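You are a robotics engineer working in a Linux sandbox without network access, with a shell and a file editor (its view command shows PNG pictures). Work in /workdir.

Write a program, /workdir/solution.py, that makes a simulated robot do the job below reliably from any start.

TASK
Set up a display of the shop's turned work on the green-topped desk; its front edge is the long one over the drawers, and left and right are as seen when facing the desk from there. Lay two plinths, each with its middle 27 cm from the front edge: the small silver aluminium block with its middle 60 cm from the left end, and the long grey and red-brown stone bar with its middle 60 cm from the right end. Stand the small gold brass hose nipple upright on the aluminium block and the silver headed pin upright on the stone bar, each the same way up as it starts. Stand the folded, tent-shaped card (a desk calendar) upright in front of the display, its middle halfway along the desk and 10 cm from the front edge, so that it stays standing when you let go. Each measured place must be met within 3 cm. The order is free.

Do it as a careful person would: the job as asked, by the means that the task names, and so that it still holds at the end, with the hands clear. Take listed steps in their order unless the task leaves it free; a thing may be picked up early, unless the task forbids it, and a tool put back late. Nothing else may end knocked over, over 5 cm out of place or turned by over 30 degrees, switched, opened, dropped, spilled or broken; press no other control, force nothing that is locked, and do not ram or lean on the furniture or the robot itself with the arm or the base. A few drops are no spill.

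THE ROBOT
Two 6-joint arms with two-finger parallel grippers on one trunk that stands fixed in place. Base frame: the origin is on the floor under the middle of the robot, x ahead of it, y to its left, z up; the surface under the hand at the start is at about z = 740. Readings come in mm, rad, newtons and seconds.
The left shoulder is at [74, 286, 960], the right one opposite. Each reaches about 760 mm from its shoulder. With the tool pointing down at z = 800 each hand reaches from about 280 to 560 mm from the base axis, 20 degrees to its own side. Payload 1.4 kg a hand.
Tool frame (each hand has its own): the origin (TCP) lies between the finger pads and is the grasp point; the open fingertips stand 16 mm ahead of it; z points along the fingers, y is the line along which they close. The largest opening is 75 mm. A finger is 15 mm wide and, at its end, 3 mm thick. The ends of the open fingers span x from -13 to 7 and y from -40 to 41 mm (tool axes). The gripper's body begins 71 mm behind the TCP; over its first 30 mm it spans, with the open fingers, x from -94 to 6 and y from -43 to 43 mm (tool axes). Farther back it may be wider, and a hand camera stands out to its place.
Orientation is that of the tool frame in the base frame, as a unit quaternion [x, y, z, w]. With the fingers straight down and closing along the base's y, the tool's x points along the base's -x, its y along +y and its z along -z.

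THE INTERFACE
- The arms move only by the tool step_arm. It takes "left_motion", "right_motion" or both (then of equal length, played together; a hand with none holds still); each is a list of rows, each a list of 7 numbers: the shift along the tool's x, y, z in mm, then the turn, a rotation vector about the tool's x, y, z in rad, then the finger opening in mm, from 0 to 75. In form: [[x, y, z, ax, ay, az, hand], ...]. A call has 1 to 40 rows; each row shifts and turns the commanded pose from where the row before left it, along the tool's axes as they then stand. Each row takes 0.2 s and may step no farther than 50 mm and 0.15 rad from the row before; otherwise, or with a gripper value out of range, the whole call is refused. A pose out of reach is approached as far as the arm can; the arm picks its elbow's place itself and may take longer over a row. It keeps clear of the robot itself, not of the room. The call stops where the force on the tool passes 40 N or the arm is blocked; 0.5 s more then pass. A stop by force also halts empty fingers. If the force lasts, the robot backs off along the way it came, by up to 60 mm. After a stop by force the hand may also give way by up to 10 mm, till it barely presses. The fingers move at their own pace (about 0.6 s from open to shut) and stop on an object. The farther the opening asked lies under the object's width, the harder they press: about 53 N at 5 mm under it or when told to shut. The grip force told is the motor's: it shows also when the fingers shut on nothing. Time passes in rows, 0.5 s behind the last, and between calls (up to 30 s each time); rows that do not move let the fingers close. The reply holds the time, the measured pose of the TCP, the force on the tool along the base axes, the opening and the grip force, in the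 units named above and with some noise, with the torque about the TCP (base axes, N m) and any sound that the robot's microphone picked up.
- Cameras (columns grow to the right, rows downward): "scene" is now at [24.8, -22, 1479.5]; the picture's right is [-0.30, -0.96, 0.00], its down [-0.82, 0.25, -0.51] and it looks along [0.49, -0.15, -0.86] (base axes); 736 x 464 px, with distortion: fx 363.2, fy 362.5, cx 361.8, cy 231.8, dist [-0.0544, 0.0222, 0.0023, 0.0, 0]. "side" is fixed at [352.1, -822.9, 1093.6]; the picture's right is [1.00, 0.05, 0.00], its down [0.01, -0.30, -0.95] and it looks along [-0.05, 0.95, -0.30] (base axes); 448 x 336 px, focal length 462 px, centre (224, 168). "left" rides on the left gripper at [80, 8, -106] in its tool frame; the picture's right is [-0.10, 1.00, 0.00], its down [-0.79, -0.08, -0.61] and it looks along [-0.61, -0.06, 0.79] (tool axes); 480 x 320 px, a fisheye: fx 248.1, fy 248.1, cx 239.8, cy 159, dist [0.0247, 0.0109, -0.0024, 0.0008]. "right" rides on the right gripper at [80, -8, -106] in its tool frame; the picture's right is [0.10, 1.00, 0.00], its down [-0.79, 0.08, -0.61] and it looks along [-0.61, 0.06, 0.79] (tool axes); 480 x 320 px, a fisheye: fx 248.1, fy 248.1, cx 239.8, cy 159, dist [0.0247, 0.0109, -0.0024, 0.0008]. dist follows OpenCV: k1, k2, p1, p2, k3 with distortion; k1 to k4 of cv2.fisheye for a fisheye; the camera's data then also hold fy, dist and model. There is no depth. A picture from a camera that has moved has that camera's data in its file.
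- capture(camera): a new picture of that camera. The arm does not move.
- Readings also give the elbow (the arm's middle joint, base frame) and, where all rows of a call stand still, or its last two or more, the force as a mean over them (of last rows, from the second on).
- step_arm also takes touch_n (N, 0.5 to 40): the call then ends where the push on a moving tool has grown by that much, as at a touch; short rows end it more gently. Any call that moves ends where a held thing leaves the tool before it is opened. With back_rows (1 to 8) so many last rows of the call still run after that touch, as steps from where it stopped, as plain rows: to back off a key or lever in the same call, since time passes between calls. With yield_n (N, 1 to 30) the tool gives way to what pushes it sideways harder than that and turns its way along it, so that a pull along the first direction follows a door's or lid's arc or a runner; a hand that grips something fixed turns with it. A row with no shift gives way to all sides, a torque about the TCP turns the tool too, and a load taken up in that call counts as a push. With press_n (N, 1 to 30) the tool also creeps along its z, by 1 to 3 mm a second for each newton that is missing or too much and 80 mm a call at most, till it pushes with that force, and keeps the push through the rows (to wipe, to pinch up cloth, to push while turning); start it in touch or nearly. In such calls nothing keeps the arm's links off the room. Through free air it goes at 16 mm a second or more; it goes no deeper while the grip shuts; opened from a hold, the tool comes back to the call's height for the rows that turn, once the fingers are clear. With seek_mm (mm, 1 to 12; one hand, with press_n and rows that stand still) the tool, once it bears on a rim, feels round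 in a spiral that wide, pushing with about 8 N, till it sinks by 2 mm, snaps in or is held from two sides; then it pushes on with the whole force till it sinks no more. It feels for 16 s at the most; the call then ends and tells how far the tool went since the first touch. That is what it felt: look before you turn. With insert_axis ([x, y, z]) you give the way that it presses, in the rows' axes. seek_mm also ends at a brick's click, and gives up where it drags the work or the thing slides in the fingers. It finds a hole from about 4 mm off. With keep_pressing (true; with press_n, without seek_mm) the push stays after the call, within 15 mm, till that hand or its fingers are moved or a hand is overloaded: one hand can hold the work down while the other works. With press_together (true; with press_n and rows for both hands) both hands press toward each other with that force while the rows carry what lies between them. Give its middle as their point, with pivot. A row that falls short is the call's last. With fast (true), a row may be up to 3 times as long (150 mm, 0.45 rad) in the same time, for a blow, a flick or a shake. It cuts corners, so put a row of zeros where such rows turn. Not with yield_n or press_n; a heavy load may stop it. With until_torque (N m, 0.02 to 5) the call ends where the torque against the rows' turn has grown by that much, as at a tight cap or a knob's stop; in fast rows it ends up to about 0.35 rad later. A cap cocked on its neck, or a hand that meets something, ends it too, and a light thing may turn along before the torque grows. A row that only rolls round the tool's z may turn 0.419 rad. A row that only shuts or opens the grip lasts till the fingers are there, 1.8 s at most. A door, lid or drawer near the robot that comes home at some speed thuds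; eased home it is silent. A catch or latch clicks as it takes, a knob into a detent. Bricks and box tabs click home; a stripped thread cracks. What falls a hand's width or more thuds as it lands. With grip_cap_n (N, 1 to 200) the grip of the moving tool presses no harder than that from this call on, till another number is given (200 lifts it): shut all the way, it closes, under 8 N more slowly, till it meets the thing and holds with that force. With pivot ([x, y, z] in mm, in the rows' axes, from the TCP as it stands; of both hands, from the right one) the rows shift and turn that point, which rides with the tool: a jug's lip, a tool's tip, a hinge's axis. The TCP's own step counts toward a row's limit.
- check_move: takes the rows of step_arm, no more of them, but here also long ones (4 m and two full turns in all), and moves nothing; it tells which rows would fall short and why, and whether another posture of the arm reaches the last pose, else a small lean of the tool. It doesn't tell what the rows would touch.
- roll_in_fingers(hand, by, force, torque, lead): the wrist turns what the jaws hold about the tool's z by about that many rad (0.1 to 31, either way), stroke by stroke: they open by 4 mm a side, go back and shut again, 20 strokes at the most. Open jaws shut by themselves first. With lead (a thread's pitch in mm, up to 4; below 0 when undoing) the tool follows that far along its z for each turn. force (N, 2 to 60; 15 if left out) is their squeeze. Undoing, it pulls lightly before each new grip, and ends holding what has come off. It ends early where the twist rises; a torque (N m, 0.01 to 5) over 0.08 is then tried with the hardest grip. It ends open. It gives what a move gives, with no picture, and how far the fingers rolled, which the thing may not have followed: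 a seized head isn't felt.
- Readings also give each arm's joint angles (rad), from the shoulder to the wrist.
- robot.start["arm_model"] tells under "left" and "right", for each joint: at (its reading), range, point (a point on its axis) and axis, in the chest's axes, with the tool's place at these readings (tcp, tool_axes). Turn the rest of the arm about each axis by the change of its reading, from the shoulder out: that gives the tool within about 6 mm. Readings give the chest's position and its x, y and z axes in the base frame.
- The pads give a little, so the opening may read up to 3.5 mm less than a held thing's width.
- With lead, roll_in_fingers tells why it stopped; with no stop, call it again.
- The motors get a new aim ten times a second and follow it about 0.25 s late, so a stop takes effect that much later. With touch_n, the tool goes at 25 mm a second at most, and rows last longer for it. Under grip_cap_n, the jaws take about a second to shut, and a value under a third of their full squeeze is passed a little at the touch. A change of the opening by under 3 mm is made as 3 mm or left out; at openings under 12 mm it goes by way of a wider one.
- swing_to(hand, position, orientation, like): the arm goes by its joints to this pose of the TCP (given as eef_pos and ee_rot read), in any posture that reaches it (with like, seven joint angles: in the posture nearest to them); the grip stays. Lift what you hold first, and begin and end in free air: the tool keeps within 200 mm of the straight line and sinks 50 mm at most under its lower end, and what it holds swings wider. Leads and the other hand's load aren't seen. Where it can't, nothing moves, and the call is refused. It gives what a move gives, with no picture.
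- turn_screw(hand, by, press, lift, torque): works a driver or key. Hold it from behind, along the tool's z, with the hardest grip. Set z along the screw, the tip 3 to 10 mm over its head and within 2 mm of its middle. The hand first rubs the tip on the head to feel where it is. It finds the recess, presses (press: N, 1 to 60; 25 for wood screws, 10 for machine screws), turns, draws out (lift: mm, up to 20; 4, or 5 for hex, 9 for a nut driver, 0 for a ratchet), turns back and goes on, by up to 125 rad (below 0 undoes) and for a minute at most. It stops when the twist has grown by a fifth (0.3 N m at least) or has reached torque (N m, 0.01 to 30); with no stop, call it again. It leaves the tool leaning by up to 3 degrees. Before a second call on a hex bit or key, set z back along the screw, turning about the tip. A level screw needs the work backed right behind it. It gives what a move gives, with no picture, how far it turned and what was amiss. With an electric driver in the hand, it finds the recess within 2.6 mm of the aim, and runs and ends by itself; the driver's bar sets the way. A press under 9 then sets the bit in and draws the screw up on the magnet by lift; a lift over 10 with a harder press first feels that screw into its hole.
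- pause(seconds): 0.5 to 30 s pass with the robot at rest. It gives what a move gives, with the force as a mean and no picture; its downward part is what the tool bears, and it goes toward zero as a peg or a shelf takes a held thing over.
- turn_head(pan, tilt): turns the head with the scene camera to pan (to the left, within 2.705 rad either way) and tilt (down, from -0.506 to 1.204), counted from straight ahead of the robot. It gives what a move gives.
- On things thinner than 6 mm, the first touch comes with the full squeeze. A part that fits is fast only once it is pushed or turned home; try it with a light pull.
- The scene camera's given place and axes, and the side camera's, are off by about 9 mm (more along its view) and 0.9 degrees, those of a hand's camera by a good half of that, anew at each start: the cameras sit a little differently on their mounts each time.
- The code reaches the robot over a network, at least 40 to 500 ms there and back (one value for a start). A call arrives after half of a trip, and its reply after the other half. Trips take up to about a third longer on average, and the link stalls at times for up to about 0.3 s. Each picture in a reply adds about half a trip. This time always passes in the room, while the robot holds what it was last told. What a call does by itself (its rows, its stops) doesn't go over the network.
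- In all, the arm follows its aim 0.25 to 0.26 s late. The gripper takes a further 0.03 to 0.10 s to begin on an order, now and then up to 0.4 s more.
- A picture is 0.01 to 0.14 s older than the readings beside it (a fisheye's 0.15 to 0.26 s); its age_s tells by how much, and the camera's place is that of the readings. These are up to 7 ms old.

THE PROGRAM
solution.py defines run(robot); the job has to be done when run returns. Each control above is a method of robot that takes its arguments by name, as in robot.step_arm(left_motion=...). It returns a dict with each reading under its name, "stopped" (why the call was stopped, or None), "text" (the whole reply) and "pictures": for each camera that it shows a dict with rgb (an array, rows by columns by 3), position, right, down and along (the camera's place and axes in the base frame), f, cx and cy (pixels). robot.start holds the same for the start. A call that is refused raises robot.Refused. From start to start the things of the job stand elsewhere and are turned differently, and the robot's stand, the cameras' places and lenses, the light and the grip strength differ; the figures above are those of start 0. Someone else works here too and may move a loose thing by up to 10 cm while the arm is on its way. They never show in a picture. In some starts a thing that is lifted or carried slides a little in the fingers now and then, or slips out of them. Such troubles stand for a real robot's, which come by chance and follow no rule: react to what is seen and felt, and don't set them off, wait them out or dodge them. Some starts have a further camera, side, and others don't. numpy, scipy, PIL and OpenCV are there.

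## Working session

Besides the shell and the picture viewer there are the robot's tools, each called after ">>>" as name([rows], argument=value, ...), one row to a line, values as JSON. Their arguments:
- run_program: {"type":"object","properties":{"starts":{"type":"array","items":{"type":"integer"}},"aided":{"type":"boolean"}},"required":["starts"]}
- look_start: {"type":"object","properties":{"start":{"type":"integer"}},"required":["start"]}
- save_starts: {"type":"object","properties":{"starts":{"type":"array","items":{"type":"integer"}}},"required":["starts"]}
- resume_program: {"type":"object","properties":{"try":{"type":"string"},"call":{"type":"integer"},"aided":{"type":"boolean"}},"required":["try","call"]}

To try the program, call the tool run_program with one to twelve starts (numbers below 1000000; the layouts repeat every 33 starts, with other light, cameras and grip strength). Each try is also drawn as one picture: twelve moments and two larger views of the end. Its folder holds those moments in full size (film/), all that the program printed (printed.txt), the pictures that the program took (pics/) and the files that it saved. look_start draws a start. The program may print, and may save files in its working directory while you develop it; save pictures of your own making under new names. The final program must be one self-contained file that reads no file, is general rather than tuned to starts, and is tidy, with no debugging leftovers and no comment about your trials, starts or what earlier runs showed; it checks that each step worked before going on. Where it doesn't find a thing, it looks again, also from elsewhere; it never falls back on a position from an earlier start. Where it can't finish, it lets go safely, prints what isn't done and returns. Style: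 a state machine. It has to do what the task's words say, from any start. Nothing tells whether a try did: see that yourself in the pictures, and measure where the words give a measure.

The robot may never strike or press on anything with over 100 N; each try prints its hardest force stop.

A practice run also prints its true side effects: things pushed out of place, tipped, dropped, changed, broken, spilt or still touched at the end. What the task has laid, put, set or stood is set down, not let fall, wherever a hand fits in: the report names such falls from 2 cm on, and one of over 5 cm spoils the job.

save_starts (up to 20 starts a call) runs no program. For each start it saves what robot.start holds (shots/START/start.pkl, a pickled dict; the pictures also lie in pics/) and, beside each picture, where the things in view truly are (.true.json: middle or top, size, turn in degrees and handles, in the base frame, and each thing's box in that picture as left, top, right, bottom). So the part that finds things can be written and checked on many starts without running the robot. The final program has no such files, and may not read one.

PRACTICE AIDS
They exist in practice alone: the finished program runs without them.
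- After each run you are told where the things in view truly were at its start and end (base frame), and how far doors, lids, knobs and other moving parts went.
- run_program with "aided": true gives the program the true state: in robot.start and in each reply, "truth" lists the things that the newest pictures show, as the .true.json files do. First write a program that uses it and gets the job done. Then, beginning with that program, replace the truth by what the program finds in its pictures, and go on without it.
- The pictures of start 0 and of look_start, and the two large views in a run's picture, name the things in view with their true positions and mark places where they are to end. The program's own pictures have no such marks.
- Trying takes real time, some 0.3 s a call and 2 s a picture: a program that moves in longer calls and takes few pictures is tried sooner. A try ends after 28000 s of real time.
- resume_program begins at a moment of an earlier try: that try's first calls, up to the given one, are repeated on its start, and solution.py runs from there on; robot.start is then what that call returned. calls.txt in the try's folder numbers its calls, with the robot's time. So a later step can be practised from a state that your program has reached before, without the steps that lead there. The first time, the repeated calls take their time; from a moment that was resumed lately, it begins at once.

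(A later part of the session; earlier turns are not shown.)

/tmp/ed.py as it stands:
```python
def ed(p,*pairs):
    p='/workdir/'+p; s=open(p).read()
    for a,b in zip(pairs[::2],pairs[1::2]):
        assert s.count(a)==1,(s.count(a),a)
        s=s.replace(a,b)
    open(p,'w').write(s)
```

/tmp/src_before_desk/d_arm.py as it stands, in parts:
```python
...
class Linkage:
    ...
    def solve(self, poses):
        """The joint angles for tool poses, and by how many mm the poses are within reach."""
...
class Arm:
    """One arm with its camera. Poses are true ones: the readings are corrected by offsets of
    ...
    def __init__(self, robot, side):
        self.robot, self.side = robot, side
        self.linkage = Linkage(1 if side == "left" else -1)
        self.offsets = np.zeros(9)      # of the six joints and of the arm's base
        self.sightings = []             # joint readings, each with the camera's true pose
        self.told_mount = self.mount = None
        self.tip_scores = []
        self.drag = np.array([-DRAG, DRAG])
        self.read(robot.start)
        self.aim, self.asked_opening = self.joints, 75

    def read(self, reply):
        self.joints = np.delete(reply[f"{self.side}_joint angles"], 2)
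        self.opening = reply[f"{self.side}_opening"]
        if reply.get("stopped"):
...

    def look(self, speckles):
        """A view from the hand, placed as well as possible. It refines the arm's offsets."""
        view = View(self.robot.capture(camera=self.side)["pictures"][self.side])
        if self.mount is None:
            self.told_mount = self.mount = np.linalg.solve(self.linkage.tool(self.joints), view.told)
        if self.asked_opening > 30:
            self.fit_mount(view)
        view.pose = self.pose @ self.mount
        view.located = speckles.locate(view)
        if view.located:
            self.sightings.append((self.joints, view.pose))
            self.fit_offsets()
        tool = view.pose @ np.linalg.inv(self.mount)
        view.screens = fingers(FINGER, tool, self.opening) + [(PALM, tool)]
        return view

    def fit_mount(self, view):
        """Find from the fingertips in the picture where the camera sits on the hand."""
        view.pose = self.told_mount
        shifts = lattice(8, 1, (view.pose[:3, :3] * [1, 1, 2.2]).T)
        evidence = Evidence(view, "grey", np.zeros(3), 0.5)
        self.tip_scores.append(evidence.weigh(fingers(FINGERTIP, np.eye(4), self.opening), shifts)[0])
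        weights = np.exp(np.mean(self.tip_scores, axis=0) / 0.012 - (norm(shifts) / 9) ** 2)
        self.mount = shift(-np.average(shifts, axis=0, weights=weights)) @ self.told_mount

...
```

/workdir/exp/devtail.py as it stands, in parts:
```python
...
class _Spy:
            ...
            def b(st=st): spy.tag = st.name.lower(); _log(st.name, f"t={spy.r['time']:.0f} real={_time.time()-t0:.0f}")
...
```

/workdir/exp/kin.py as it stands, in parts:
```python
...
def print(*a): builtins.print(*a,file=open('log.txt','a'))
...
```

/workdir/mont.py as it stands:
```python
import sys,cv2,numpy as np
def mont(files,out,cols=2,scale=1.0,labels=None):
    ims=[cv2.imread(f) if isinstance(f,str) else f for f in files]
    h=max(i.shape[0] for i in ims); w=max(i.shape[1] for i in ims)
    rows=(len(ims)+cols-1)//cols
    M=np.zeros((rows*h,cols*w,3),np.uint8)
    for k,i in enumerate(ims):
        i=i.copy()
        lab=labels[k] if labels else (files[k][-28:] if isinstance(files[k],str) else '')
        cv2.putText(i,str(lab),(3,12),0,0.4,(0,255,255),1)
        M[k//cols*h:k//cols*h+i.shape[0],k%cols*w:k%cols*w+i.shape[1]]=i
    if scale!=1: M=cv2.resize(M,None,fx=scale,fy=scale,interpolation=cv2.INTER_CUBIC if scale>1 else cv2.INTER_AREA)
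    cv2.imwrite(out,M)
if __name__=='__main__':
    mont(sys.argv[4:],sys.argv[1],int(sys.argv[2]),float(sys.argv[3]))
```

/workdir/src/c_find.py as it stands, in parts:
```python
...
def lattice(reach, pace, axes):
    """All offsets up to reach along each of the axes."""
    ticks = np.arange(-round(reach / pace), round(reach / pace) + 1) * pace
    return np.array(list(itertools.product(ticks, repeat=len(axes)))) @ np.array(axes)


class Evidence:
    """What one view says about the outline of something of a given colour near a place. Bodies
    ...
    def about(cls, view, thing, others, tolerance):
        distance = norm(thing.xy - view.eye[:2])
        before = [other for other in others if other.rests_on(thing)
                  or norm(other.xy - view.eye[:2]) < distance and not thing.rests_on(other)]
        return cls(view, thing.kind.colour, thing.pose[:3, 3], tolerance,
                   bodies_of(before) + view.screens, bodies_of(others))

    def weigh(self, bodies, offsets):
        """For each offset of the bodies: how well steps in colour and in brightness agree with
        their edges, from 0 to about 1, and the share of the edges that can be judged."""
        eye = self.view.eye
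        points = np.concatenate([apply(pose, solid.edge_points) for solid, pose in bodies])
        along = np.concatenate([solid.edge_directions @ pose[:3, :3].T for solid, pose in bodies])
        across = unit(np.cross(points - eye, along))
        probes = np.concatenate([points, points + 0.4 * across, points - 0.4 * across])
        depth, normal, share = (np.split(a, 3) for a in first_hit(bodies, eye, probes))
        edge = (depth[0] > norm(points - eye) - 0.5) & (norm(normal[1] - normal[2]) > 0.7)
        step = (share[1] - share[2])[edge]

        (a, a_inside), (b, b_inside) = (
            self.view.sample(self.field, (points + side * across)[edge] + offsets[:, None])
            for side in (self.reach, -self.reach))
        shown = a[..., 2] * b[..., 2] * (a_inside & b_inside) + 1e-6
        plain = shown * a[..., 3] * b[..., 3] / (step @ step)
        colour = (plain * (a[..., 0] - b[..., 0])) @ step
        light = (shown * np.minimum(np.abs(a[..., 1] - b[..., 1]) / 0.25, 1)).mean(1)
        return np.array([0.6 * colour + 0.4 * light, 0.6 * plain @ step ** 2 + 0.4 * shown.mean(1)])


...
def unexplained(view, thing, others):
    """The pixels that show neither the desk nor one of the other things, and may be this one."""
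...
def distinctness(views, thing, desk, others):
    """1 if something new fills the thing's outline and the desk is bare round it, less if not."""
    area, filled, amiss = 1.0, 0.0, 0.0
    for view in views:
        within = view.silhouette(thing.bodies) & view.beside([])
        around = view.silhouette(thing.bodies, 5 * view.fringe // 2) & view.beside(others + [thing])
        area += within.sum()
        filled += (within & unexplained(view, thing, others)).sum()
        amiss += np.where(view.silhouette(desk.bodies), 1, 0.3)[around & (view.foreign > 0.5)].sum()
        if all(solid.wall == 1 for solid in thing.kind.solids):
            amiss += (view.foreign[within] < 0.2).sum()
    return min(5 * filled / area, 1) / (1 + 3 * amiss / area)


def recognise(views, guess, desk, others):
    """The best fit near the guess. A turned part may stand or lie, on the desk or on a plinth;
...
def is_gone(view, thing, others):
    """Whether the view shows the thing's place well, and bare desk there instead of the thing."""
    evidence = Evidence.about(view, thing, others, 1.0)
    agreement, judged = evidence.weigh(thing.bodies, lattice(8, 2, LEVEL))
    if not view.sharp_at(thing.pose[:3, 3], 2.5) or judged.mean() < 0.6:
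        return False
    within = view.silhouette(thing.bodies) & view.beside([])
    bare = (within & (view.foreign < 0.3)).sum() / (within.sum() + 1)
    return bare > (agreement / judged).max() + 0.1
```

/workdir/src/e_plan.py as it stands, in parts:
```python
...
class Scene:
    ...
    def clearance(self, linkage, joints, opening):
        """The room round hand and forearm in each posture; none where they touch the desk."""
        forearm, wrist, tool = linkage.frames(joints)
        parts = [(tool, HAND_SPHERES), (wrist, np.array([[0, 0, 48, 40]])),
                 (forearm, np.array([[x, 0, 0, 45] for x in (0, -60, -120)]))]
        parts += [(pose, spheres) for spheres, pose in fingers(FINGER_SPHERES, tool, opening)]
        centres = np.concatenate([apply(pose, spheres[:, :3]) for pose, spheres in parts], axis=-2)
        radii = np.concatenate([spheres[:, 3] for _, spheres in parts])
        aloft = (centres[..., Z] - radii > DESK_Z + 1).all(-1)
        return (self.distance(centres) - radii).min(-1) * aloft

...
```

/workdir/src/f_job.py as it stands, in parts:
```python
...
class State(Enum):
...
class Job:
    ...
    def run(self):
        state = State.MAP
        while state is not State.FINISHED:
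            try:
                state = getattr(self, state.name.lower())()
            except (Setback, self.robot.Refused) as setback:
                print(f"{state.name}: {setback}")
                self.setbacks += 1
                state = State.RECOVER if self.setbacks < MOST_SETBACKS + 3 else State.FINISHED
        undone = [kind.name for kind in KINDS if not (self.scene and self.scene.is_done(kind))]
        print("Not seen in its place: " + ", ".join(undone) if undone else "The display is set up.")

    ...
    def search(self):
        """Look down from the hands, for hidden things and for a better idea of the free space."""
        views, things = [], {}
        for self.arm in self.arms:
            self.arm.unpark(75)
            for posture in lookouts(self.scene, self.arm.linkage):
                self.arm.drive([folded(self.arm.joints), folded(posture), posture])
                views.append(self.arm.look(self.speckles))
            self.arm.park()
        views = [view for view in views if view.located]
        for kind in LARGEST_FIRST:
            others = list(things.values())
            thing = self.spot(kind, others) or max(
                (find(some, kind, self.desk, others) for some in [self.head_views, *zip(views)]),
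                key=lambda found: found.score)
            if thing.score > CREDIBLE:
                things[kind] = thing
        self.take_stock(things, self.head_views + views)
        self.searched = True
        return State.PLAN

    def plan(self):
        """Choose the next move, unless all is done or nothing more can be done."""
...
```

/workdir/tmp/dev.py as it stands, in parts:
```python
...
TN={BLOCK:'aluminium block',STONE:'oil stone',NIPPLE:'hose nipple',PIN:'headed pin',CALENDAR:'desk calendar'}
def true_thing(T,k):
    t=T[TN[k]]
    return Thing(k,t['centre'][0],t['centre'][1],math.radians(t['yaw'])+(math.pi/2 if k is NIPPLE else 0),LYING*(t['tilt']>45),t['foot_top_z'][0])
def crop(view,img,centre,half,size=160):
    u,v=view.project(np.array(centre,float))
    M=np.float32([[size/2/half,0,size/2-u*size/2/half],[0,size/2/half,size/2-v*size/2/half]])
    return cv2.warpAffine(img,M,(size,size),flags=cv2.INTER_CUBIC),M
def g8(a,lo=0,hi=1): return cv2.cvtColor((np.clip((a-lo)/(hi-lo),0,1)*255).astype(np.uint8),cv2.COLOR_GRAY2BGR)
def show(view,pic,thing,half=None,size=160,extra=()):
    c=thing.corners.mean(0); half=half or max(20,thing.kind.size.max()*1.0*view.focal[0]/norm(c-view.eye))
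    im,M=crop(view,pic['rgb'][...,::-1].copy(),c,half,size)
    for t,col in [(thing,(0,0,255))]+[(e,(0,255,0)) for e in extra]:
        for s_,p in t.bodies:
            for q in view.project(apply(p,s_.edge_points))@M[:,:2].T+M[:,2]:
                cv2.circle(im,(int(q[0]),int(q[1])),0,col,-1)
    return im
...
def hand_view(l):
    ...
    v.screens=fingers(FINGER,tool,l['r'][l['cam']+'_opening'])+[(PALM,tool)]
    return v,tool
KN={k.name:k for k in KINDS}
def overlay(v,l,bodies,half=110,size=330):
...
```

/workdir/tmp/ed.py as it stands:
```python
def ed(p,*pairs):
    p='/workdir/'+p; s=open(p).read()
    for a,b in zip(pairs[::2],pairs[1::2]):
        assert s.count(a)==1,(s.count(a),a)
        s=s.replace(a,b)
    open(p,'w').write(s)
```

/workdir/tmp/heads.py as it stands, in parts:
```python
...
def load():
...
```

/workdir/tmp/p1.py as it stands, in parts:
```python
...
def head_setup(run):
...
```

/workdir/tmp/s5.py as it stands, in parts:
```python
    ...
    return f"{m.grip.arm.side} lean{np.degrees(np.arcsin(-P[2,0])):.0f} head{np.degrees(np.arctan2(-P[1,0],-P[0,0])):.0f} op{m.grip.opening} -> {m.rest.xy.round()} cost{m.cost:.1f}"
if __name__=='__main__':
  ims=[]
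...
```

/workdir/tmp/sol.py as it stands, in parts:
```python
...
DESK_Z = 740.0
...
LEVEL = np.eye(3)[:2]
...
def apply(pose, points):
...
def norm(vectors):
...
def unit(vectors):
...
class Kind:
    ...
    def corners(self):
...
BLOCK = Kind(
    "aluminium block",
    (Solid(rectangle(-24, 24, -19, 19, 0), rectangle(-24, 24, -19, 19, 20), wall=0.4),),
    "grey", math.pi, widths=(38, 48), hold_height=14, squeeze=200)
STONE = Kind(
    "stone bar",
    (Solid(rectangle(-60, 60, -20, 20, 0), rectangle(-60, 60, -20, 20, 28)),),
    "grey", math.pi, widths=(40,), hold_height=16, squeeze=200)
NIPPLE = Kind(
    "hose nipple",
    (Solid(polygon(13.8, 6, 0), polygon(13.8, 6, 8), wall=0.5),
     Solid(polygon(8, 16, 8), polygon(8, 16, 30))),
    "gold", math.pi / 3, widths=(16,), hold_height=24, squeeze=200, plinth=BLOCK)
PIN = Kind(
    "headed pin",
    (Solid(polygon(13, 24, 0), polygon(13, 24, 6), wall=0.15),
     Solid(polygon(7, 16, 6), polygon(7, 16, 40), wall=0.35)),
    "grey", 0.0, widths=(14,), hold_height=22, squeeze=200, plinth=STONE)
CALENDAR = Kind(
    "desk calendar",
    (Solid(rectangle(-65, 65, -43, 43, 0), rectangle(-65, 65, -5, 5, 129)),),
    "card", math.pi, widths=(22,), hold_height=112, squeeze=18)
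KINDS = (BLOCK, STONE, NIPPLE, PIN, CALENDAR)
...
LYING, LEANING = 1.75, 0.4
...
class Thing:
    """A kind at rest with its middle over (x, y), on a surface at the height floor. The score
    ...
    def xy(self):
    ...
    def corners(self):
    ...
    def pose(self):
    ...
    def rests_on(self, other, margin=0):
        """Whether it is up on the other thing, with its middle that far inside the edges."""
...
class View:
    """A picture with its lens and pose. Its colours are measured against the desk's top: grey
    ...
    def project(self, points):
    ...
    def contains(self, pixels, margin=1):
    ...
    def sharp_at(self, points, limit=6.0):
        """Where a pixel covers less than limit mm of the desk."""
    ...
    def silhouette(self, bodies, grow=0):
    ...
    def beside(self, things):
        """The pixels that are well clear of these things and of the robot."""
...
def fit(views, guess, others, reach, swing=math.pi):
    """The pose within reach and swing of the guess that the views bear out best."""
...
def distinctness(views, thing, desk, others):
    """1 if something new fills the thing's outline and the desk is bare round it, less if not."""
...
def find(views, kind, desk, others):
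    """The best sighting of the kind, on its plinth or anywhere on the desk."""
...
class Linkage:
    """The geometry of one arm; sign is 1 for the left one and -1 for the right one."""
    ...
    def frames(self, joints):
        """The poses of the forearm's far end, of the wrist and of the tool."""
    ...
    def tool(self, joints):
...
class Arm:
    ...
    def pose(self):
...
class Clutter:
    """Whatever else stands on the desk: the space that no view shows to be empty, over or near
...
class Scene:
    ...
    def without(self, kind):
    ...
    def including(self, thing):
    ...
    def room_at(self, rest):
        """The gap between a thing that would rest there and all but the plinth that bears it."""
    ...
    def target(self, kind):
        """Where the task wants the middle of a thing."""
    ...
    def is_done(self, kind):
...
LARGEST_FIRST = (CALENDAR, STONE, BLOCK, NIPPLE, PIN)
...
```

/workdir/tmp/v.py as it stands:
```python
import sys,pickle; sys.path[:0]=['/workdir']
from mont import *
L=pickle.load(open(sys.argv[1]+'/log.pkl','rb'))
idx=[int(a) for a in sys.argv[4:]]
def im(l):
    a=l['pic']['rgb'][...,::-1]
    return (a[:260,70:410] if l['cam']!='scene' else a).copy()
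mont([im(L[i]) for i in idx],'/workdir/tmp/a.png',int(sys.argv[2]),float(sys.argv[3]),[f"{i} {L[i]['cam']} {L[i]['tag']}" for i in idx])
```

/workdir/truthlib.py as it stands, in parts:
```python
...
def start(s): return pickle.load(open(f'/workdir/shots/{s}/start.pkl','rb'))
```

```bash
cd /workdir/tmp && python v.py 012_start45 3 0.9 7 8 9 13 14 15; python - <<'E'
from dev import *
D=pickle.load(open('/workdir/runs/012_start45/drives.pkl','rb'))
for d in D[2:9]: print(d[0],d[1],d[3],(d[3]-d[2]).round(3).tolist())
E
```

```text
left approach [ 1.03  0.14  1.93  0.46  1.44 -0.18] [0.006, -0.014, 0.005, -0.003, 0.011, 0.008]
left approach [ 1.01  0.36  2.12 -0.    1.4  -0.17] [-0.001, -0.01, -0.006, 0.007, 0.003, -0.003]
left approach [ 1.03  0.56  2.06 -0.25  1.41 -0.14] [-0.002, -0.05, -0.012, -0.037, -0.006, 0.001]
left approach [ 1.03  0.57  2.05 -0.25  1.42 -0.15] [-0.008, -0.054, -0.01, -0.053, -0.007, 0.005]
left approach [ 1.03  0.57  2.05 -0.25  1.42 -0.15] [-0.008, -0.054, -0.01, -0.053, -0.007, 0.005]
left approach [ 1.03  0.57  2.05 -0.25  1.42 -0.15] [-0.008, -0.054, -0.01, -0.053, -0.007, 0.005]
left withdraw [ 1.02  0.32  2.1  -0.04  1.41 -0.16] [0.004, 0.011, -0.004, -0.006, 0.006, 0.003]Traceback (most recent call last):
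  File "/workdir/tmp/v.py", line 3, in <module>
    L=pickle.load(open(sys.argv[1]+'/log.pkl','rb'))
                  ~~~~^^^^^^^^^^^^^^^^^^^^^^^^^^^^^
FileNotFoundError: [Errno 2] No such file or directory: '012_start45/log.pkl'
```

View /workdir/tmp/a.png

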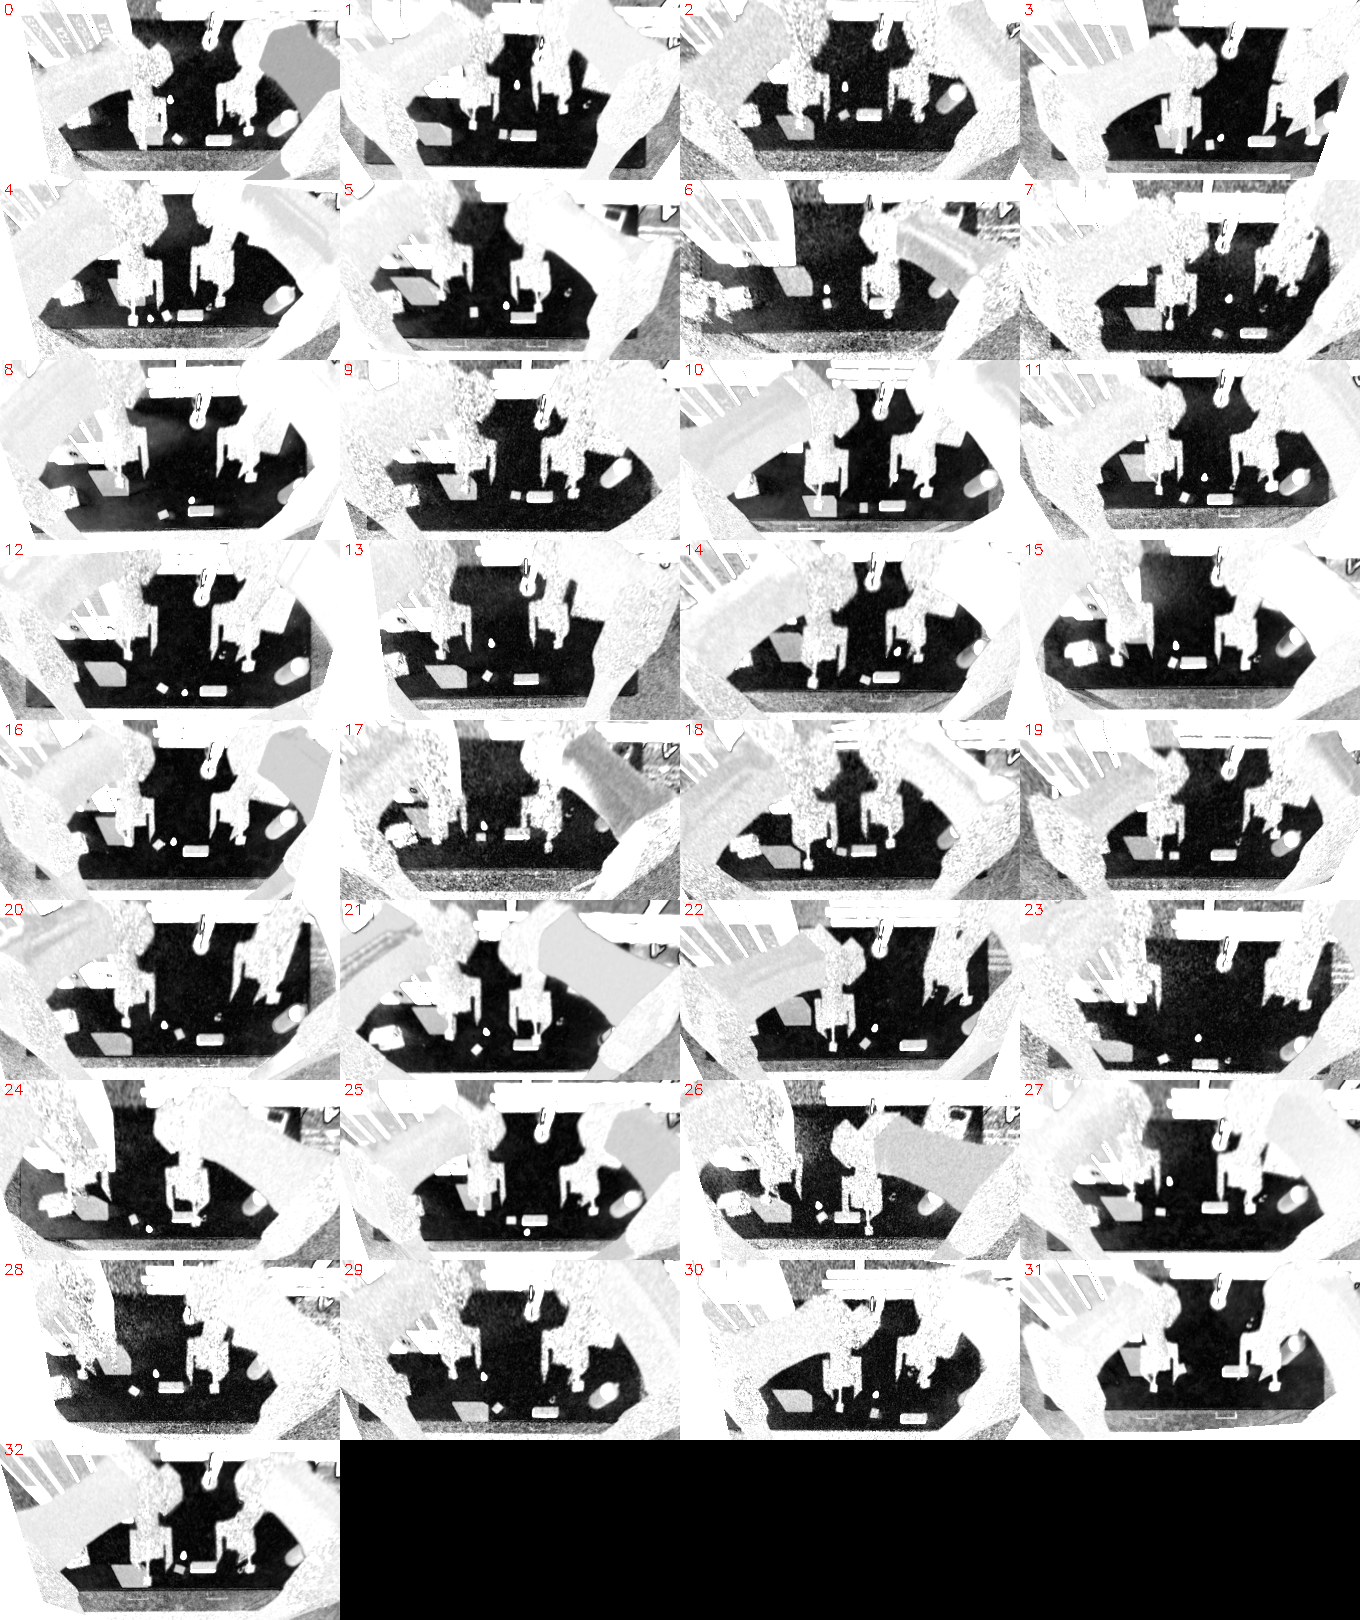

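```bash
cd /workdir && python tmp/v.py runs/012_start45 3 0.9 7 8 9 13 14 15; cd tmp; python - <<'E'
from dev import *
L=pickle.load(open('/workdir/runs/012_start45/log.pkl','rb'))
l=L[8]; tool=l['tool']; b=true_thing(l['T'],BLOCK)
print('block corners in tool frame\n',apply(np.linalg.inv(tool),b.corners[4:]).round())
print('camera',l['pose'][:3,3]); print('desk plane in tool frame n',tool[2,:3],'d',tool[2,3]-740)
f,w,t=Linkage(1).frames(np.delete(l['r']['left_joint angles'],2)); print(f[:3,3],w[:3,3])
print(l['r']['left_contact_force'],l['r']['left_moment'])
E
```

```text
block corners in tool frame
 [[ 82.  38. -29.]
 [104.  76. -48.]
 [127.  52. -68.]
 [104.  14. -48.]]
camera [244.55  36.21 820.02]
desk plane in tool frame n [-0.66  0.01 -0.75] d 52.23550558531008
[ 232.6    12.58 1000.27] [259.14 -31.61 947.18]
[-1.7, 5.0, 9.8] [0.1, 0.11, 0.04]
```

View /workdir/tmp/a.png

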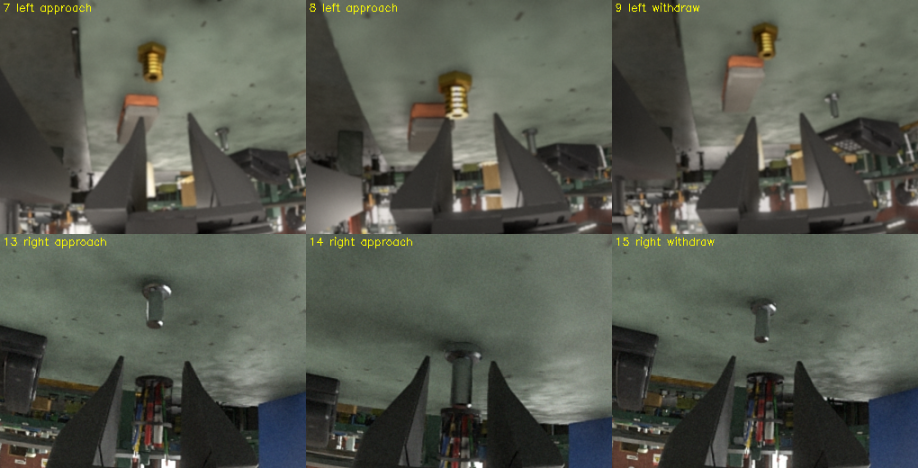

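```bash
cd /workdir/tmp && python - <<'E'
from ed import ed
ed('src/d_arm.py',
'''        self.told_mount = self.mount = None
        self.tip_scores = []
''','''        self.tip_scores = []
''',
'''        self.aim, self.asked_opening = self.joints, 75
''','''        self.aim, self.asked_opening = self.joints, 75
        view = self.capture()
        self.told_mount = self.mount = np.linalg.solve(self.linkage.tool(self.joints), view.told)
        self.fit_mount(view)
''',
'''    def look(self, speckles):
        """A view from the hand, placed as well as possible. It refines the arm's offsets."""
        view = View(self.robot.capture(camera=self.side)["pictures"][self.side])
        if self.mount is None:
            self.told_mount = self.mount = np.linalg.solve(self.linkage.tool(self.joints), view.told)
        if self.asked_opening > 30:
''','''    def capture(self):
        return View(self.robot.capture(camera=self.side)["pictures"][self.side])

    def look(self, speckles):
        """A view from the hand, placed as well as possible. It refines the arm's offsets."""
        view = self.capture()
        if self.asked_opening > 0:
''')
ed('src/e_plan.py','radii > DESK_Z + 1','radii > DESK_Z - 1')
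E
cat > m1.py <<'E'
from dev import *
import truthlib,re
class R:
    def __init__(s,n): s.start=truthlib.start(n)
    def capture(s,camera): return s.start
for d in sorted(glob.glob('/workdir/runs/01[01]*')+glob.glob('/workdir/runs/009*')):
    s=int(d.split('start')[-1]); L=pickle.load(open(d+'/log.pkl','rb')); out=[]
    for side in ('left','right'):
        a=Arm(R(s),side); ls=[l for l in L if l['cam']==side]
        if ls: out.append(f"{(a.mount-a.told_mount)[:3,3].round(1)} first {(ls[0]['mount']-a.told_mount)[:3,3].round(1)} last {(ls[-1]['mount']-a.told_mount)[:3,3].round(1)}")
    print(s,' | '.join(out))
E
python m1.py; grep -v "drive miss" ../runs/012_start53/log.txt | grep -B12 "SETBACK" | cut -c1-160; grep -n -E "look|SURVEY|SEARCH" ../runs/012_start51/log.txt | tail -26 | cut -c1-60 | tr '\n' ';'
```

```text
14 [-3.3 -0.4  4.3] first [-3.4 -0.6  3.4] last [-3.  -0.6  3.6] | [ 2.   2.8 -3.9] first [ 1.6  2.  -5.2] last [ 1.8  2.2 -4.2]
15 [2. 0. 8.] first [3.9 0.3 4.3] last [3.6 0.3 3.2]
19 [ 1.4 -1.3 -4. ] first [ 1.4 -1.  -4.5] last [ 1.2 -1.9 -2.7] | [ 11.2   1.9 -12.9] first [ 11.2   2.  -13.6] last [ 10.8   2.  -12.5]
23 
28 [ 0.8  3.4 -0.6] first [0.2 3.2 1.4] last [-0.   3.2  2.2] | [1.6 3.5 3.6] first [2.9 3.3 2.2] last [2.9 3.3 2.1]
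31 
0 [ 3.6 -2.1 -5.8] first [ 5.5 -0.7 -5.8] last [ 5.9 -0.9 -7.6] | [0.9 1.9 3.1] first [0.3 2.  2.6] last [0.9 2.  1.6]
1 [ 0.9 -1.8  0.2] first [ 1.3 -1.2 -1.2] last [ 1.4 -1.2 -0.8] | [ 1.5 -3.5  0.7] first [ 1.7 -3.5 -1. ] last [ 1.9 -3.4 -1.4]
15 [ 5.4  2.9 -7.9] first [ 2.4  5.  -1.2] last [ 5.6  3.8 -7. ] | [2. 0. 8.] first [3.8 0.3 4.1] last [3.7 0.4 4.9]
23 [ 2.6 -3.5  3.4] first [ 1.8 -3.6  4. ] last [ 2.1 -3.6  3.9] | [3.3 3.2 2.1] first [3.4 3.6 1. ] last [3.1 3.6 1.9]
31 [ 9.7 -0.1 -3.8] first [ 9.5 -0.5 -4.5] last [ 9.5 -0.5 -3.6] | [ 1.  -4.1 -3.8] first [ 1.4 -3.5 -3.5] last [ 1.6 -3.6 -4.1]
8 [ 1.5  0.5 -2.9] first [ 0.  -0.2 -0.5] last [ 0.4 -0.1 -1.1] | [-4.5 -3.5  3.1] first [-4.7 -3.5  3.5] last [-4.9 -3.4  2.5]
11 [  9.2   5.2 -10.4] first [  9.1   5.4 -11.7] last [ 8.3  5.3 -8.7] | [-3.3  3.3  4.7] first [0.3 3.2 2.3] last [-2.9  3.3  3.5]
17 [-0.6 -1.1  2.7] first [ 2.4  0.7 -2.4] last [-0.1 -0.7  2.1] | [ 1.3 -2.2 -6.9] first [ 2.  -2.5 -7.5] last [ 1.7 -2.2 -6.5]
2 [ 1.3  1.8 -4.6] first [ 0.9  2.1 -3.1] last [ 1.5  1.9 -4. ] | [-4.4  2.4  4.9] first [-5.   2.2  4.6] last [-5.   2.2  4.5]
24 [-4.4  0.8 -4.1] first [-5.6  1.9 -4.1] last [-4.   1.5 -4.1] | [ 2.9 -0.4 -2.2] first [ 4.3  0.2 -4.9] last [ 2.8 -0.  -2.7]
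        drive [544.1  40.  784.3] lag [ -5.2   0.9 -11.8] F [1.6, -1.0, -0.7] op 16.3
      TRUE hose nipple [543.0, 39.0, 767.0] yaw -46.0 tilt 34 [745.0, 790.0]
        drive [542.4  39.7 784.6] lag [ -6.7   4.4 -14.6] F [-3.3, 1.2, -1.5] op 16.3
      TRUE hose nipple [546.0, 37.0, 770.0] yaw -45.0 tilt 34 [747.0, 793.0]
        drive [544.7  38.2 787.4] lag [ -5.6   3.8 -13.1] F [-0.7, 0.9, -2.6] op 16.3
    look 55 ok [544.  38. 786.] op 16.3 mount [2.8 1.2 4. ] held err(world) [-1.5  0.5 -2.3]
    SLIDE 1.5
      TRUE hose nipple [526.0, 95.0, 790.0] yaw -47.0 tilt 24 [769.0, 811.0]
        drive [521.6  99.7 804.2] lag [ -5.1   1.5 -11.9] F [4.1, -2.0, -5.5] op 16.3
      TRUE hose nipple [527.0, 95.0, 792.0] yaw -47.0 tilt 24 [771.0, 813.0]
        drive [522.4  97.6 806. ] lag [ -6.5   3.2 -13.9] F [1.2, 0.1, -3.4] op 16.3
    look 56 ok [521.  98. 807.] op 16.3 mount [2.8 1.2 4. ] held err(world) [-0.8 -0.9 -0.6]
  SETBACK the aluminium block is not where it was
447:    look 75 ok [348. 312. 929.] op 48.0 mount [-0.3  4.1;452:    look 76 ok [347. 311. 859.] op 48.0 mount [-0.3  4.1;463:    look 77 ok [344. 311. 872.] op 22.0 mount [-0.3  4.1;467:    look 78 ok [349. 209. 871.] op 22.0 mount [-0.3  4.1;471:    look 79 ok [355.  53. 873.] op 22.0 mount [-0.3  4.1;475:    look 80 ok [353.  -0. 871.] op 22.0 mount [-0.3  4.1;485:    look 81 ok [354.  -0. 932.] op 48.0 mount [-0.3  4.1;488:SURVEY t=508 real=1352;490:SEARCH t=511 real=1375;493:    look 84 ok [425. 400. 993.] op 75.0 mount [-0.4  4.1;496:    look 85 ok [444. 318. 993.] op 75.0 mount [-0.4  4.1;499:    look 86 ok [433. 230. 995.] op 75.0 mount [-0.4  4.1;502:    look 87 ok [411. 145. 993.] op 75.0 mount [-0.4  4.1;505:    look 88 ok [432.   1. 971.] op 75.0 mount [-0.4  4.1;508:    look 89 ok [376. -61.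 971.] op 75.0 mount [-0.3  4.1;513:    look 90 ok [ 521. -415.  965.] op 74.7 mount [-7.2  ;516:    look 91 ok [ 535. -328.  963.] op 74.7 mount [-7.3  ;519:    look 92 ok [ 527. -200.  964.] op 74.7 mount [-7.3  ;522:    look 93 ok [ 499. -119.  963.] op 74.7 mount [-7.3  ;525:    look 94 ok [436.  -6. 961.] op 74.7 mount [-7.3  0.1;528:    look 95 ok [377.  55. 962.] op 74.7 mount [-7.4  0.1;537:    look 96 ok [519.  86. 940.] op 41.9 mount [-0.3  4.1;540:    look 97 ok [519.  86. 842.] op 41.9 mount [-0.3  4.1;545:    look 98 ok [531.  88. 777.] op 41.9 mount [-0.3  4. ;559:    look 99 ok [522.  93. 838.] op 41.9 mount [-0.3  4. ;562:SURVEY t=677 real=1797;
```

```bash
cd /workdir/tmp && sed -i 's/shifts = lattice(8, 1, (view.pose/shifts = lattice(10, 1, (view.pose/' ../src/d_arm.py && cat > q1.py <<'E'
from p1 import *
ims=[]
L,sp,desk,hv=head_setup('012_start53')
l=L[56]; v,tool=hand_view(l); b=true_thing(l['T'],BLOCK); pose=tool@np.linalg.inv(l['held'])
ims.append(overlay(v,l,b.bodies+[(s,pose) for s in NIPPLE.solids],80))
ims.append(crop(v,g8(v.foreign),(tool@[0,0,20,1])[:3],80,330)[0])
L,sp,desk,hv=head_setup('012_start51')
T=L[83]['T']; b=true_thing(T,BLOCK); n=true_thing(T,NIPPLE); oth=[true_thing(T,k) for k in (CALENDAR,STONE)]
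for i in (82,83):
    v=hv(i); ims.append(crop(v,cv2.convertScaleAbs(L[i]['pic']['rgb'][...,::-1].copy(),alpha=1.3),b.corners.mean(0),22,330)[0]); ims.append(crop(v,g8(v.foreign),b.corners.mean(0),22,330)[0])
vs=[hv(82),hv(83)]; f=fit(vs,b,oth+[n],18); print(f.score,f.xy-b.xy,distinctness(vs,f,desk,oth+[n]))
for i in range(84,96):
    v,_=hand_view(L[i]); t=find([v],BLOCK,desk,oth); print(i,t.xy.round(),round(t.score,2),end='; ')
    if t.x>700 and t.score>0.6 and len(ims)<8: ims.append(show(v,L[i]['pic'],t,50,330))
mont(ims,'/workdir/tmp/a.png',4,1)
E
python q1.py
```

```text
0.6127712648787155 [-0.7 -0.7] 0.711892797319933
84 [521. 103.] 0.52; 85 [382. 692.] 0.25; 86 [523. 101.] 0.8; 87 [ 761. -137.] 0.81; 88 [ 872. -275.] 0.35; 89 [521.  99.] 0.61; 90 [ 437. -468.] 0.28; 91 [ 457. -576.] 0.61; 92 [523.  99.] 0.77; 93 [ 661. -380.] 0.72; 94 [522.  99.] 0.76; 95 [521.  99.] 0.63; 
```

View /workdir/tmp/a.png

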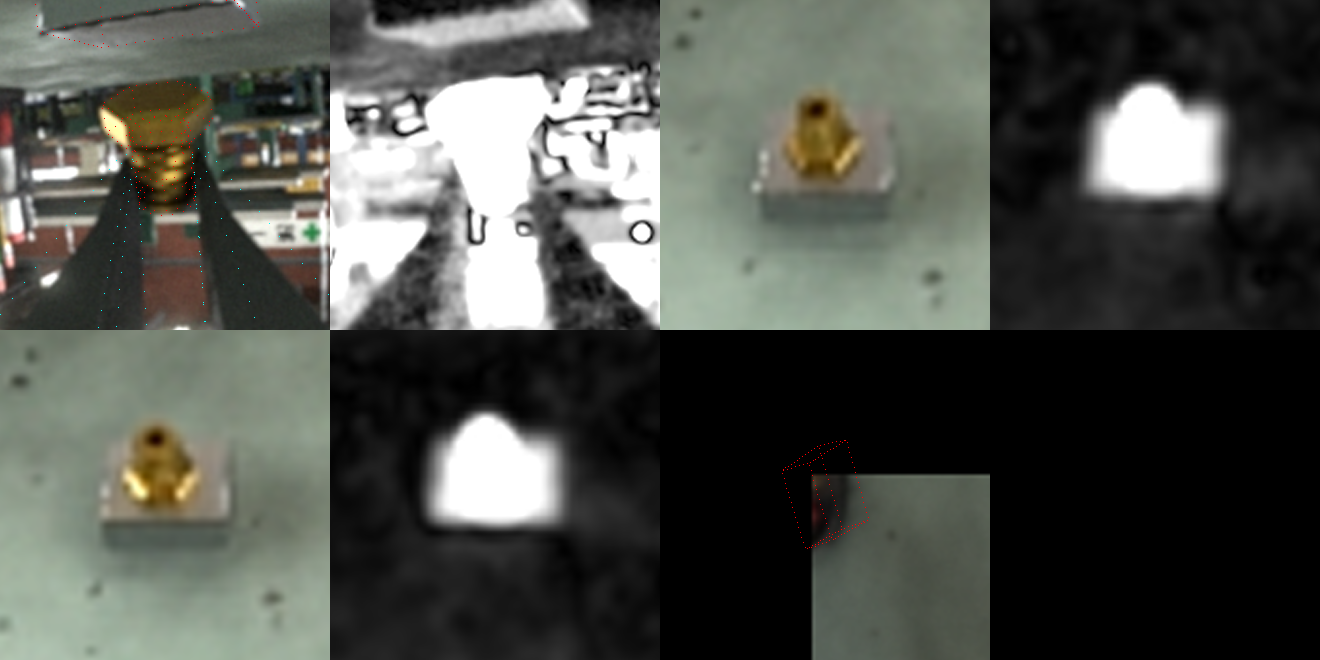

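```bash
cd /workdir/tmp && python - <<'E'
from ed import ed
ed('src/c_find.py',
'''    area, filled, amiss = 1.0, 0.0, 0.0
''','''    area, filled, amiss = 1.0, 0.0, 0.0
    apart = [other for other in others if not other.rests_on(thing)]
''','unexplained(view, thing, others)).sum()','unexplained(view, thing, apart)).sum()')
E
cat > q2.py <<'E'
from p1 import *
rng=np.random.default_rng(0); rows=[]
def stats(view,thing,others):
    evidence = Evidence.about(view, thing, others, 1.0)
    agreement, judged = evidence.weigh(thing.bodies, lattice(8, 2, LEVEL))
    if not view.sharp_at(thing.pose[:3, 3], 2.5) or judged.mean() < 0.6: return None
    within = view.silhouette(thing.bodies) & view.beside([])
    bare = (within & (view.foreign < 0.3)).sum() / (within.sum() + 1)
    return bare,(agreement / judged).max(), unit(view.eye-thing.pose[:3,3])[2], view.contains(view.project(thing.corners)).all()
for d in sorted(glob.glob('/workdir/runs/01[012]*')):
    L=pickle.load(open(d+'/log.pkl','rb'))
    for i,l in enumerate(L):
        if l['tag'] in('approach','carry') and l['located']:
            v,tool=hand_view(l); th={k:true_thing(l['T'],k) for k in KINDS}
            if l['held'] is not None:
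                k=KN[l['kind']]; th.pop(k); v.screens+=[(s,tool@np.linalg.inv(l['held'])) for s in k.solids]
            for k,t in th.items():
                if l['T'][TN[k]]['tilt']>3: continue
                o=[x for x in th.values() if x is not t]; a=stats(v,t,o)
                if a: rows.append((d[-11:],i,k.name,0,*a))
                ang=rng.uniform(0,6.3); r=rng.uniform(30,90); t2=replace(t,x=t.x+r*math.cos(ang),y=t.y+r*math.sin(ang)); a=stats(v,t2,o)
                if a: rows.append((d[-11:],i,k.name,r,*a))
pickle.dump(rows,open('gone.pkl','wb'))
for k in KINDS:
    P=np.array([r[4:] for r in rows if r[2]==k.name and not r[3]]); N=np.array([r[4:] for r in rows if r[2]==k.name and r[3]])
    print(k.name,len(P),len(N),'present score',np.percentile(P[:,1],[0,1,5,50]),'margin',np.percentile(P[:,0]-P[:,1],[50,95,99,100]),'| moved score',np.percentile(N[:,1],[50,80,95]))
    for lim in (9,0.42,0.35,0.3): print('   ',lim,[int(((A[:,0]>A[:,1]+.1)&(A[:,1]<lim)).sum()) for A in (P,N)],end='')
    print()
print([r for r in rows if not r[3] and r[4]>r[5]+0.1])
E
cat > q3.py <<'E'
from p1 import *
for run in ('011_start2','012_start46','012_start51','010_start8'):
    L,sp,desk,hv=head_setup(run)
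    idx=[i for i,l in enumerate(L) if l['tag']=='search']; idx=[i for i in idx if i>idx[-1]-12]
    views=[hand_view(L[i])[0] for i in idx if L[i]['located']]; T=L[idx[-1]]['T']; oth=[]
    for k in LARGEST_FIRST:
        t=true_thing(T,k); t0=time.time()
        S=[find([v],k,desk,oth) for v in views]; t1=time.time(); out=[]; seen=[]
        for s in sorted(S,key=lambda s:-s.score):
            if s.score>0.35 and all(norm(s.xy-x)>15 for x in seen):
                seen.append(s.xy); j=recognise(views,s,desk,oth); out.append(f"{'OK' if norm(j.xy-t.xy)<10 else 'bad'} {s.score:.2f}>{j.score:.2f} n{sum(norm(x.xy-s.xy)<15 for x in S)}")
        t2=time.time(); j=find(views,k,desk,oth)
        print(run,len(views),k.name,out,'| joint',round(norm(j.xy-t.xy)),round(j.score,2),'times',round(t1-t0),round(t2-t1),round(time.time()-t2),flush=True); oth.append(t)
E
(python q2.py > q2.txt 2>&1 &) ; timeout 570 python q3.py; cat q2.txt
```

```text
011_start2 12 desk calendar ['OK 0.84>0.68 n3', 'bad 0.72>0.37 n2', 'bad 0.71>0.11 n1', 'bad 0.59>0.38 n2', 'bad 0.54>0.28 n2', 'bad 0.48>0.27 n1'] | joint 1 0.68 times 36 17 5
011_start2 12 stone bar ['OK 0.80>0.70 n7', 'bad 0.70>0.23 n1', 'bad 0.47>0.20 n1', 'bad 0.38>0.24 n1'] | joint 1 0.71 times 28 5 3
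011_start2 12 aluminium block ['OK 0.87>0.81 n5', 'bad 0.80>0.12 n1', 'bad 0.77>0.20 n1', 'bad 0.56>0.19 n1', 'bad 0.46>0.19 n1', 'bad 0.39>0.22 n1'] | joint 1 0.81 times 20 9 2
011_start2 12 hose nipple ['OK 1.00>0.97 n5'] | joint 2 0.96 times 48 2 11
011_start2 12 headed pin ['OK 0.58>0.51 n3', 'bad 0.56>0.15 n1', 'bad 0.38>0.10 n1', 'bad 0.36>0.10 n1'] | joint 1 0.51 times 61 10 47
012_start46 12 desk calendar ['OK 0.86>0.72 n4', 'bad 0.75>0.37 n1', 'bad 0.59>0.24 n1', 'bad 0.53>0.36 n1', 'bad 0.44>0.28 n1', 'bad 0.43>0.15 n1', 'bad 0.39>0.15 n1', 'bad 0.37>0.36 n1'] | joint 0 0.72 times 33 24 13
012_start46 12 stone bar ['OK 0.76>0.63 n8', 'bad 0.66>0.16 n1', 'bad 0.40>0.17 n1', 'bad 0.37>0.10 n1'] | joint 0 0.63 times 21 8 2
012_start46 12 aluminium block ['OK 0.92>0.71 n6', 'bad 0.75>0.18 n2'] | joint 1 0.71 times 21 3 2
012_start46 12 hose nipple ['OK 1.03>0.77 n7'] | joint 1 0.77 times 35 2 11
Traceback (most recent call last):
  File "/workdir/tmp/q2.py", line 21, in <module>
    ang=rng.uniform(0,6.3); r=rng.uniform(30,90); t2=replace(t,x=t.x+r*math.cos(ang),y=t.y+r*math.sin(ang)); a=stats(v,t2,o)
                                                                                                               ~~~~~^^^^^^^^
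  File "/workdir/tmp/q2.py", line 5, in stats
    agreement, judged = evidence.weigh(thing.bodies, lattice(8, 2, LEVEL))
                        ~~~~~~~~~~~~~~^^^^^^^^^^^^^^^^^^^^^^^^^^^^^^^^^^^^
  File "/workdir/tmp/sol.py", line 653, in weigh
    (a, a_inside), (b, b_inside) = (
    ^^^^^^^^^^^^^^^^^^^^^^^^^^^^
  File "/workdir/tmp/sol.py", line 654, in <genexpr>
    self.view.sample(self.field, (points + side * across)[edge] + offsets[:, None])
    ~~~~~~~~~~~~~~~~^^^^^^^^^^^^^^^^^^^^^^^^^^^^^^^^^^^^^^^^^^^^^^^^^^^^^^^^^^^^^^^
  File "/workdir/tmp/sol.py", line 361, in sample
    return cv2.remap(image, pixels, None, mode), self.contains(pixels)
           ~~~~~~~~~^^^^^^^^^^^^^^^^^^^^^^^^^^^
cv2.error: OpenCV(4.12.0) /io/opencv/modules/imgproc/src/imgwarp.cpp:1703: error: (-215:Assertion failed) !_map1.empty() in function 'remap'
```

```bash
cd /workdir/tmp && python - <<'E'
from ed import ed
ed('src/c_find.py',
'''        step = (share[1] - share[2])[edge]
''','''        step = (share[1] - share[2])[edge]
        if not step.any():
            return np.zeros((2, len(offsets)))
''')
ed('src/f_job.py',
'''for some in [self.head_views, *zip(views)]),''','''for some in (self.head_views, views) if some),''')
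E
python q2.py
```

```text
aluminium block 135 129 present score [0.46 0.48 0.55 0.73] margin [-0.53 -0.24 -0.13  0.17] | moved score [0.09 0.14 0.26]
    9 [1, 120]    0.42 [0, 120]    0.35 [0, 119]    0.3 [0, 118]
stone bar 127 116 present score [0.4  0.43 0.48 0.69] margin [-0.67 -0.46 -0.41 -0.39] | moved score [0.12 0.19 0.4 ]
    9 [0, 98]    0.42 [0, 98]    0.35 [0, 97]    0.3 [0, 97]
hose nipple 119 108 present score [0.64 0.65 0.7  0.85] margin [-0.84 -0.7  -0.64 -0.55] | moved score [0.07 0.14 0.25]
    9 [0, 99]    0.42 [0, 99]    0.35 [0, 99]    0.3 [0, 98]
headed pin 56 57 present score [0.49 0.49 0.52 0.66] margin [-0.39 -0.02  0.03  0.03] | moved score [0.07 0.12 0.33]
    9 [0, 53]    0.42 [0, 53]    0.35 [0, 53]    0.3 [0, 51]
desk calendar 60 40 present score [0.31 0.35 0.45 0.77] margin [-0.76 -0.45 -0.23 -0.02] | moved score [0.19 0.26 0.34]
    9 [0, 29]    0.42 [0, 29]    0.35 [0, 29]    0.3 [0, 29]
[('012_start53', 56, 'aluminium block', 0, np.float64(0.6516299559471366), np.float64(0.4863885887960227), np.float64(0.3204512062323422), np.True_)]
```

```bash
cd /workdir/tmp && python - <<'E'
from ed import ed
ed('src/c_find.py','    return bare > (agreement / judged).max() + 0.1','    return (agreement / judged).max() < min(bare - 0.1, 0.35)')
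ed('src/f_job.py','except (Setback, self.robot.Refused) as setback:','except (Setback, self.robot.Refused, ValueError, cv2.error) as setback:')
E
cat > sim.py <<'E'
# plays the planner to the end on an ideal world
from s5 import *
class J(Job):
    def __init__(s,desk,cl,things):
        s.arms=arms; s.order=list(KINDS); s.failures=[]; s.moves=s.setbacks=0; s.searched=False
        s.scene=Scene(desk,cl,dict(things),[])
def play(desk,cl,things):
    j=J(desk,cl,things); out=[]
    while True:
        st=j.plan()
        if st is State.FINISHED: break
        if st is State.SEARCH: j.searched=True; out.append('S'); continue
        m=j.move; j.searched=False; r=replace(m.rest,tilt=LYING*m.rest.fallen); j.scene=j.scene.including(r)
        out.append(f"{m.thing.kind.name.split()[-1][:3]}{'' if j.scene.is_done(r.kind) else '~'}{m.cost:.0f}")
    return all(j.scene.is_done(k) for k in KINDS),' '.join(out)
def setup(run):
    L,sp,desk,hv=head_setup(run); th={k:true_thing(L[4]['T'],k) for k in KINDS}
    return L,desk,Clutter([hv(4),hv(5)],desk,th.values()),th
if __name__=='__main__':
  rng=np.random.default_rng(int(sys.argv[1]))
  for run in sys.argv[2:]:
    L,desk,cl,th=setup(run)
    print(run,'end',play(desk,cl,{k:true_thing(L[-1]['T'],k) for k in KINDS}))
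    sc=Scene(desk,cl,th,[])
    for n in range(16):
        k=(NIPPLE,PIN)[n%2]; t=dict(th)
        for p in (BLOCK,STONE): t[p]=Thing(p,*sc.target(p),1.57)
        if k is PIN: t[NIPPLE]=Thing(NIPPLE,*t[BLOCK].xy,floor=760)
        while True:
            f=Thing(k,*(t[k.plinth].xy+rng.uniform(-90,90,2)),rng.uniform(0,6.28),LYING)
            if Scene(desk,cl,t,[]).without(k).room_at(f)>1: break
        t[k]=f; print(' ',k.name,(f.xy-t[k.plinth].xy).round(),round(math.degrees(f.yaw)),play(desk,cl,t),flush=True)
E
(timeout 560 python sim.py 0 012_start46 > s_a.txt 2>&1 &); timeout 560 python sim.py 1 011_start11; cat s_a.txt
```

```text
011_start11 end (True, '')
  hose nipple [ 2. 81.] 52 (False, 'pin2 cal1 S')
  headed pin [ 81. -34.] 152 (True, 'cal1 pin4')
  hose nipple [ 59. -16.] 198 (True, 'pin2 cal1 nip8')
  headed pin [-85.  46.] 194 (True, 'cal1 pin~13 pin3')
  hose nipple [-31.  52.] 109 (True, 'pin2 cal1 nip3')
  headed pin [-53. -43.] 270 (True, 'cal1 pin5')
  hose nipple [-40.  -3.] 353 (False, 'pin2 cal1 S')
  headed pin [83. 40.] 195 (True, 'cal1 pin3')
  hose nipple [-40. -61.] 349 (False, 'pin2 cal1 S')
  headed pin [50. 20.] 330 (False, 'cal1 S')
  hose nipple [-83.   5.] 165 (True, 'pin2 cal1 nip8')
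  headed pin [-79.  25.] 307 (True, 'cal1 pin7')
  hose nipple [ 17. -43.] 302 (False, 'pin2 cal1 S')
  headed pin [-63.  58.] 246 (True, 'cal1 pin4')
  hose nipple [ 52. -56.] 289 (False, 'pin2 cal1 S')
  headed pin [-56. -75.] 308 (True, 'cal1 pin4')
012_start46 end (False, 'S')
  hose nipple [ 25. -41.] 15 (False, 'pin2 cal1 S')
  headed pin [-87.  56.] 328 (True, 'cal2 pin8')
  hose nipple [19. 41.] 196 (True, 'pin2 cal1 S blo~1 blo3 S nip~17 nip4')
  headed pin [78. 57.] 1 (False, 'cal1 S')
  hose nipple [ 64. -84.] 263 (True, 'pin2 cal1 S nip~16 nip3')
  headed pin [-58.  65.] 195 (True, 'cal1 S pin~17 pin3')
  hose nipple [-68.  31.] 233 (True, 'pin2 nip3 cal1')
  headed pin [87. 33.] 234 (True, 'cal1 pin5')
```

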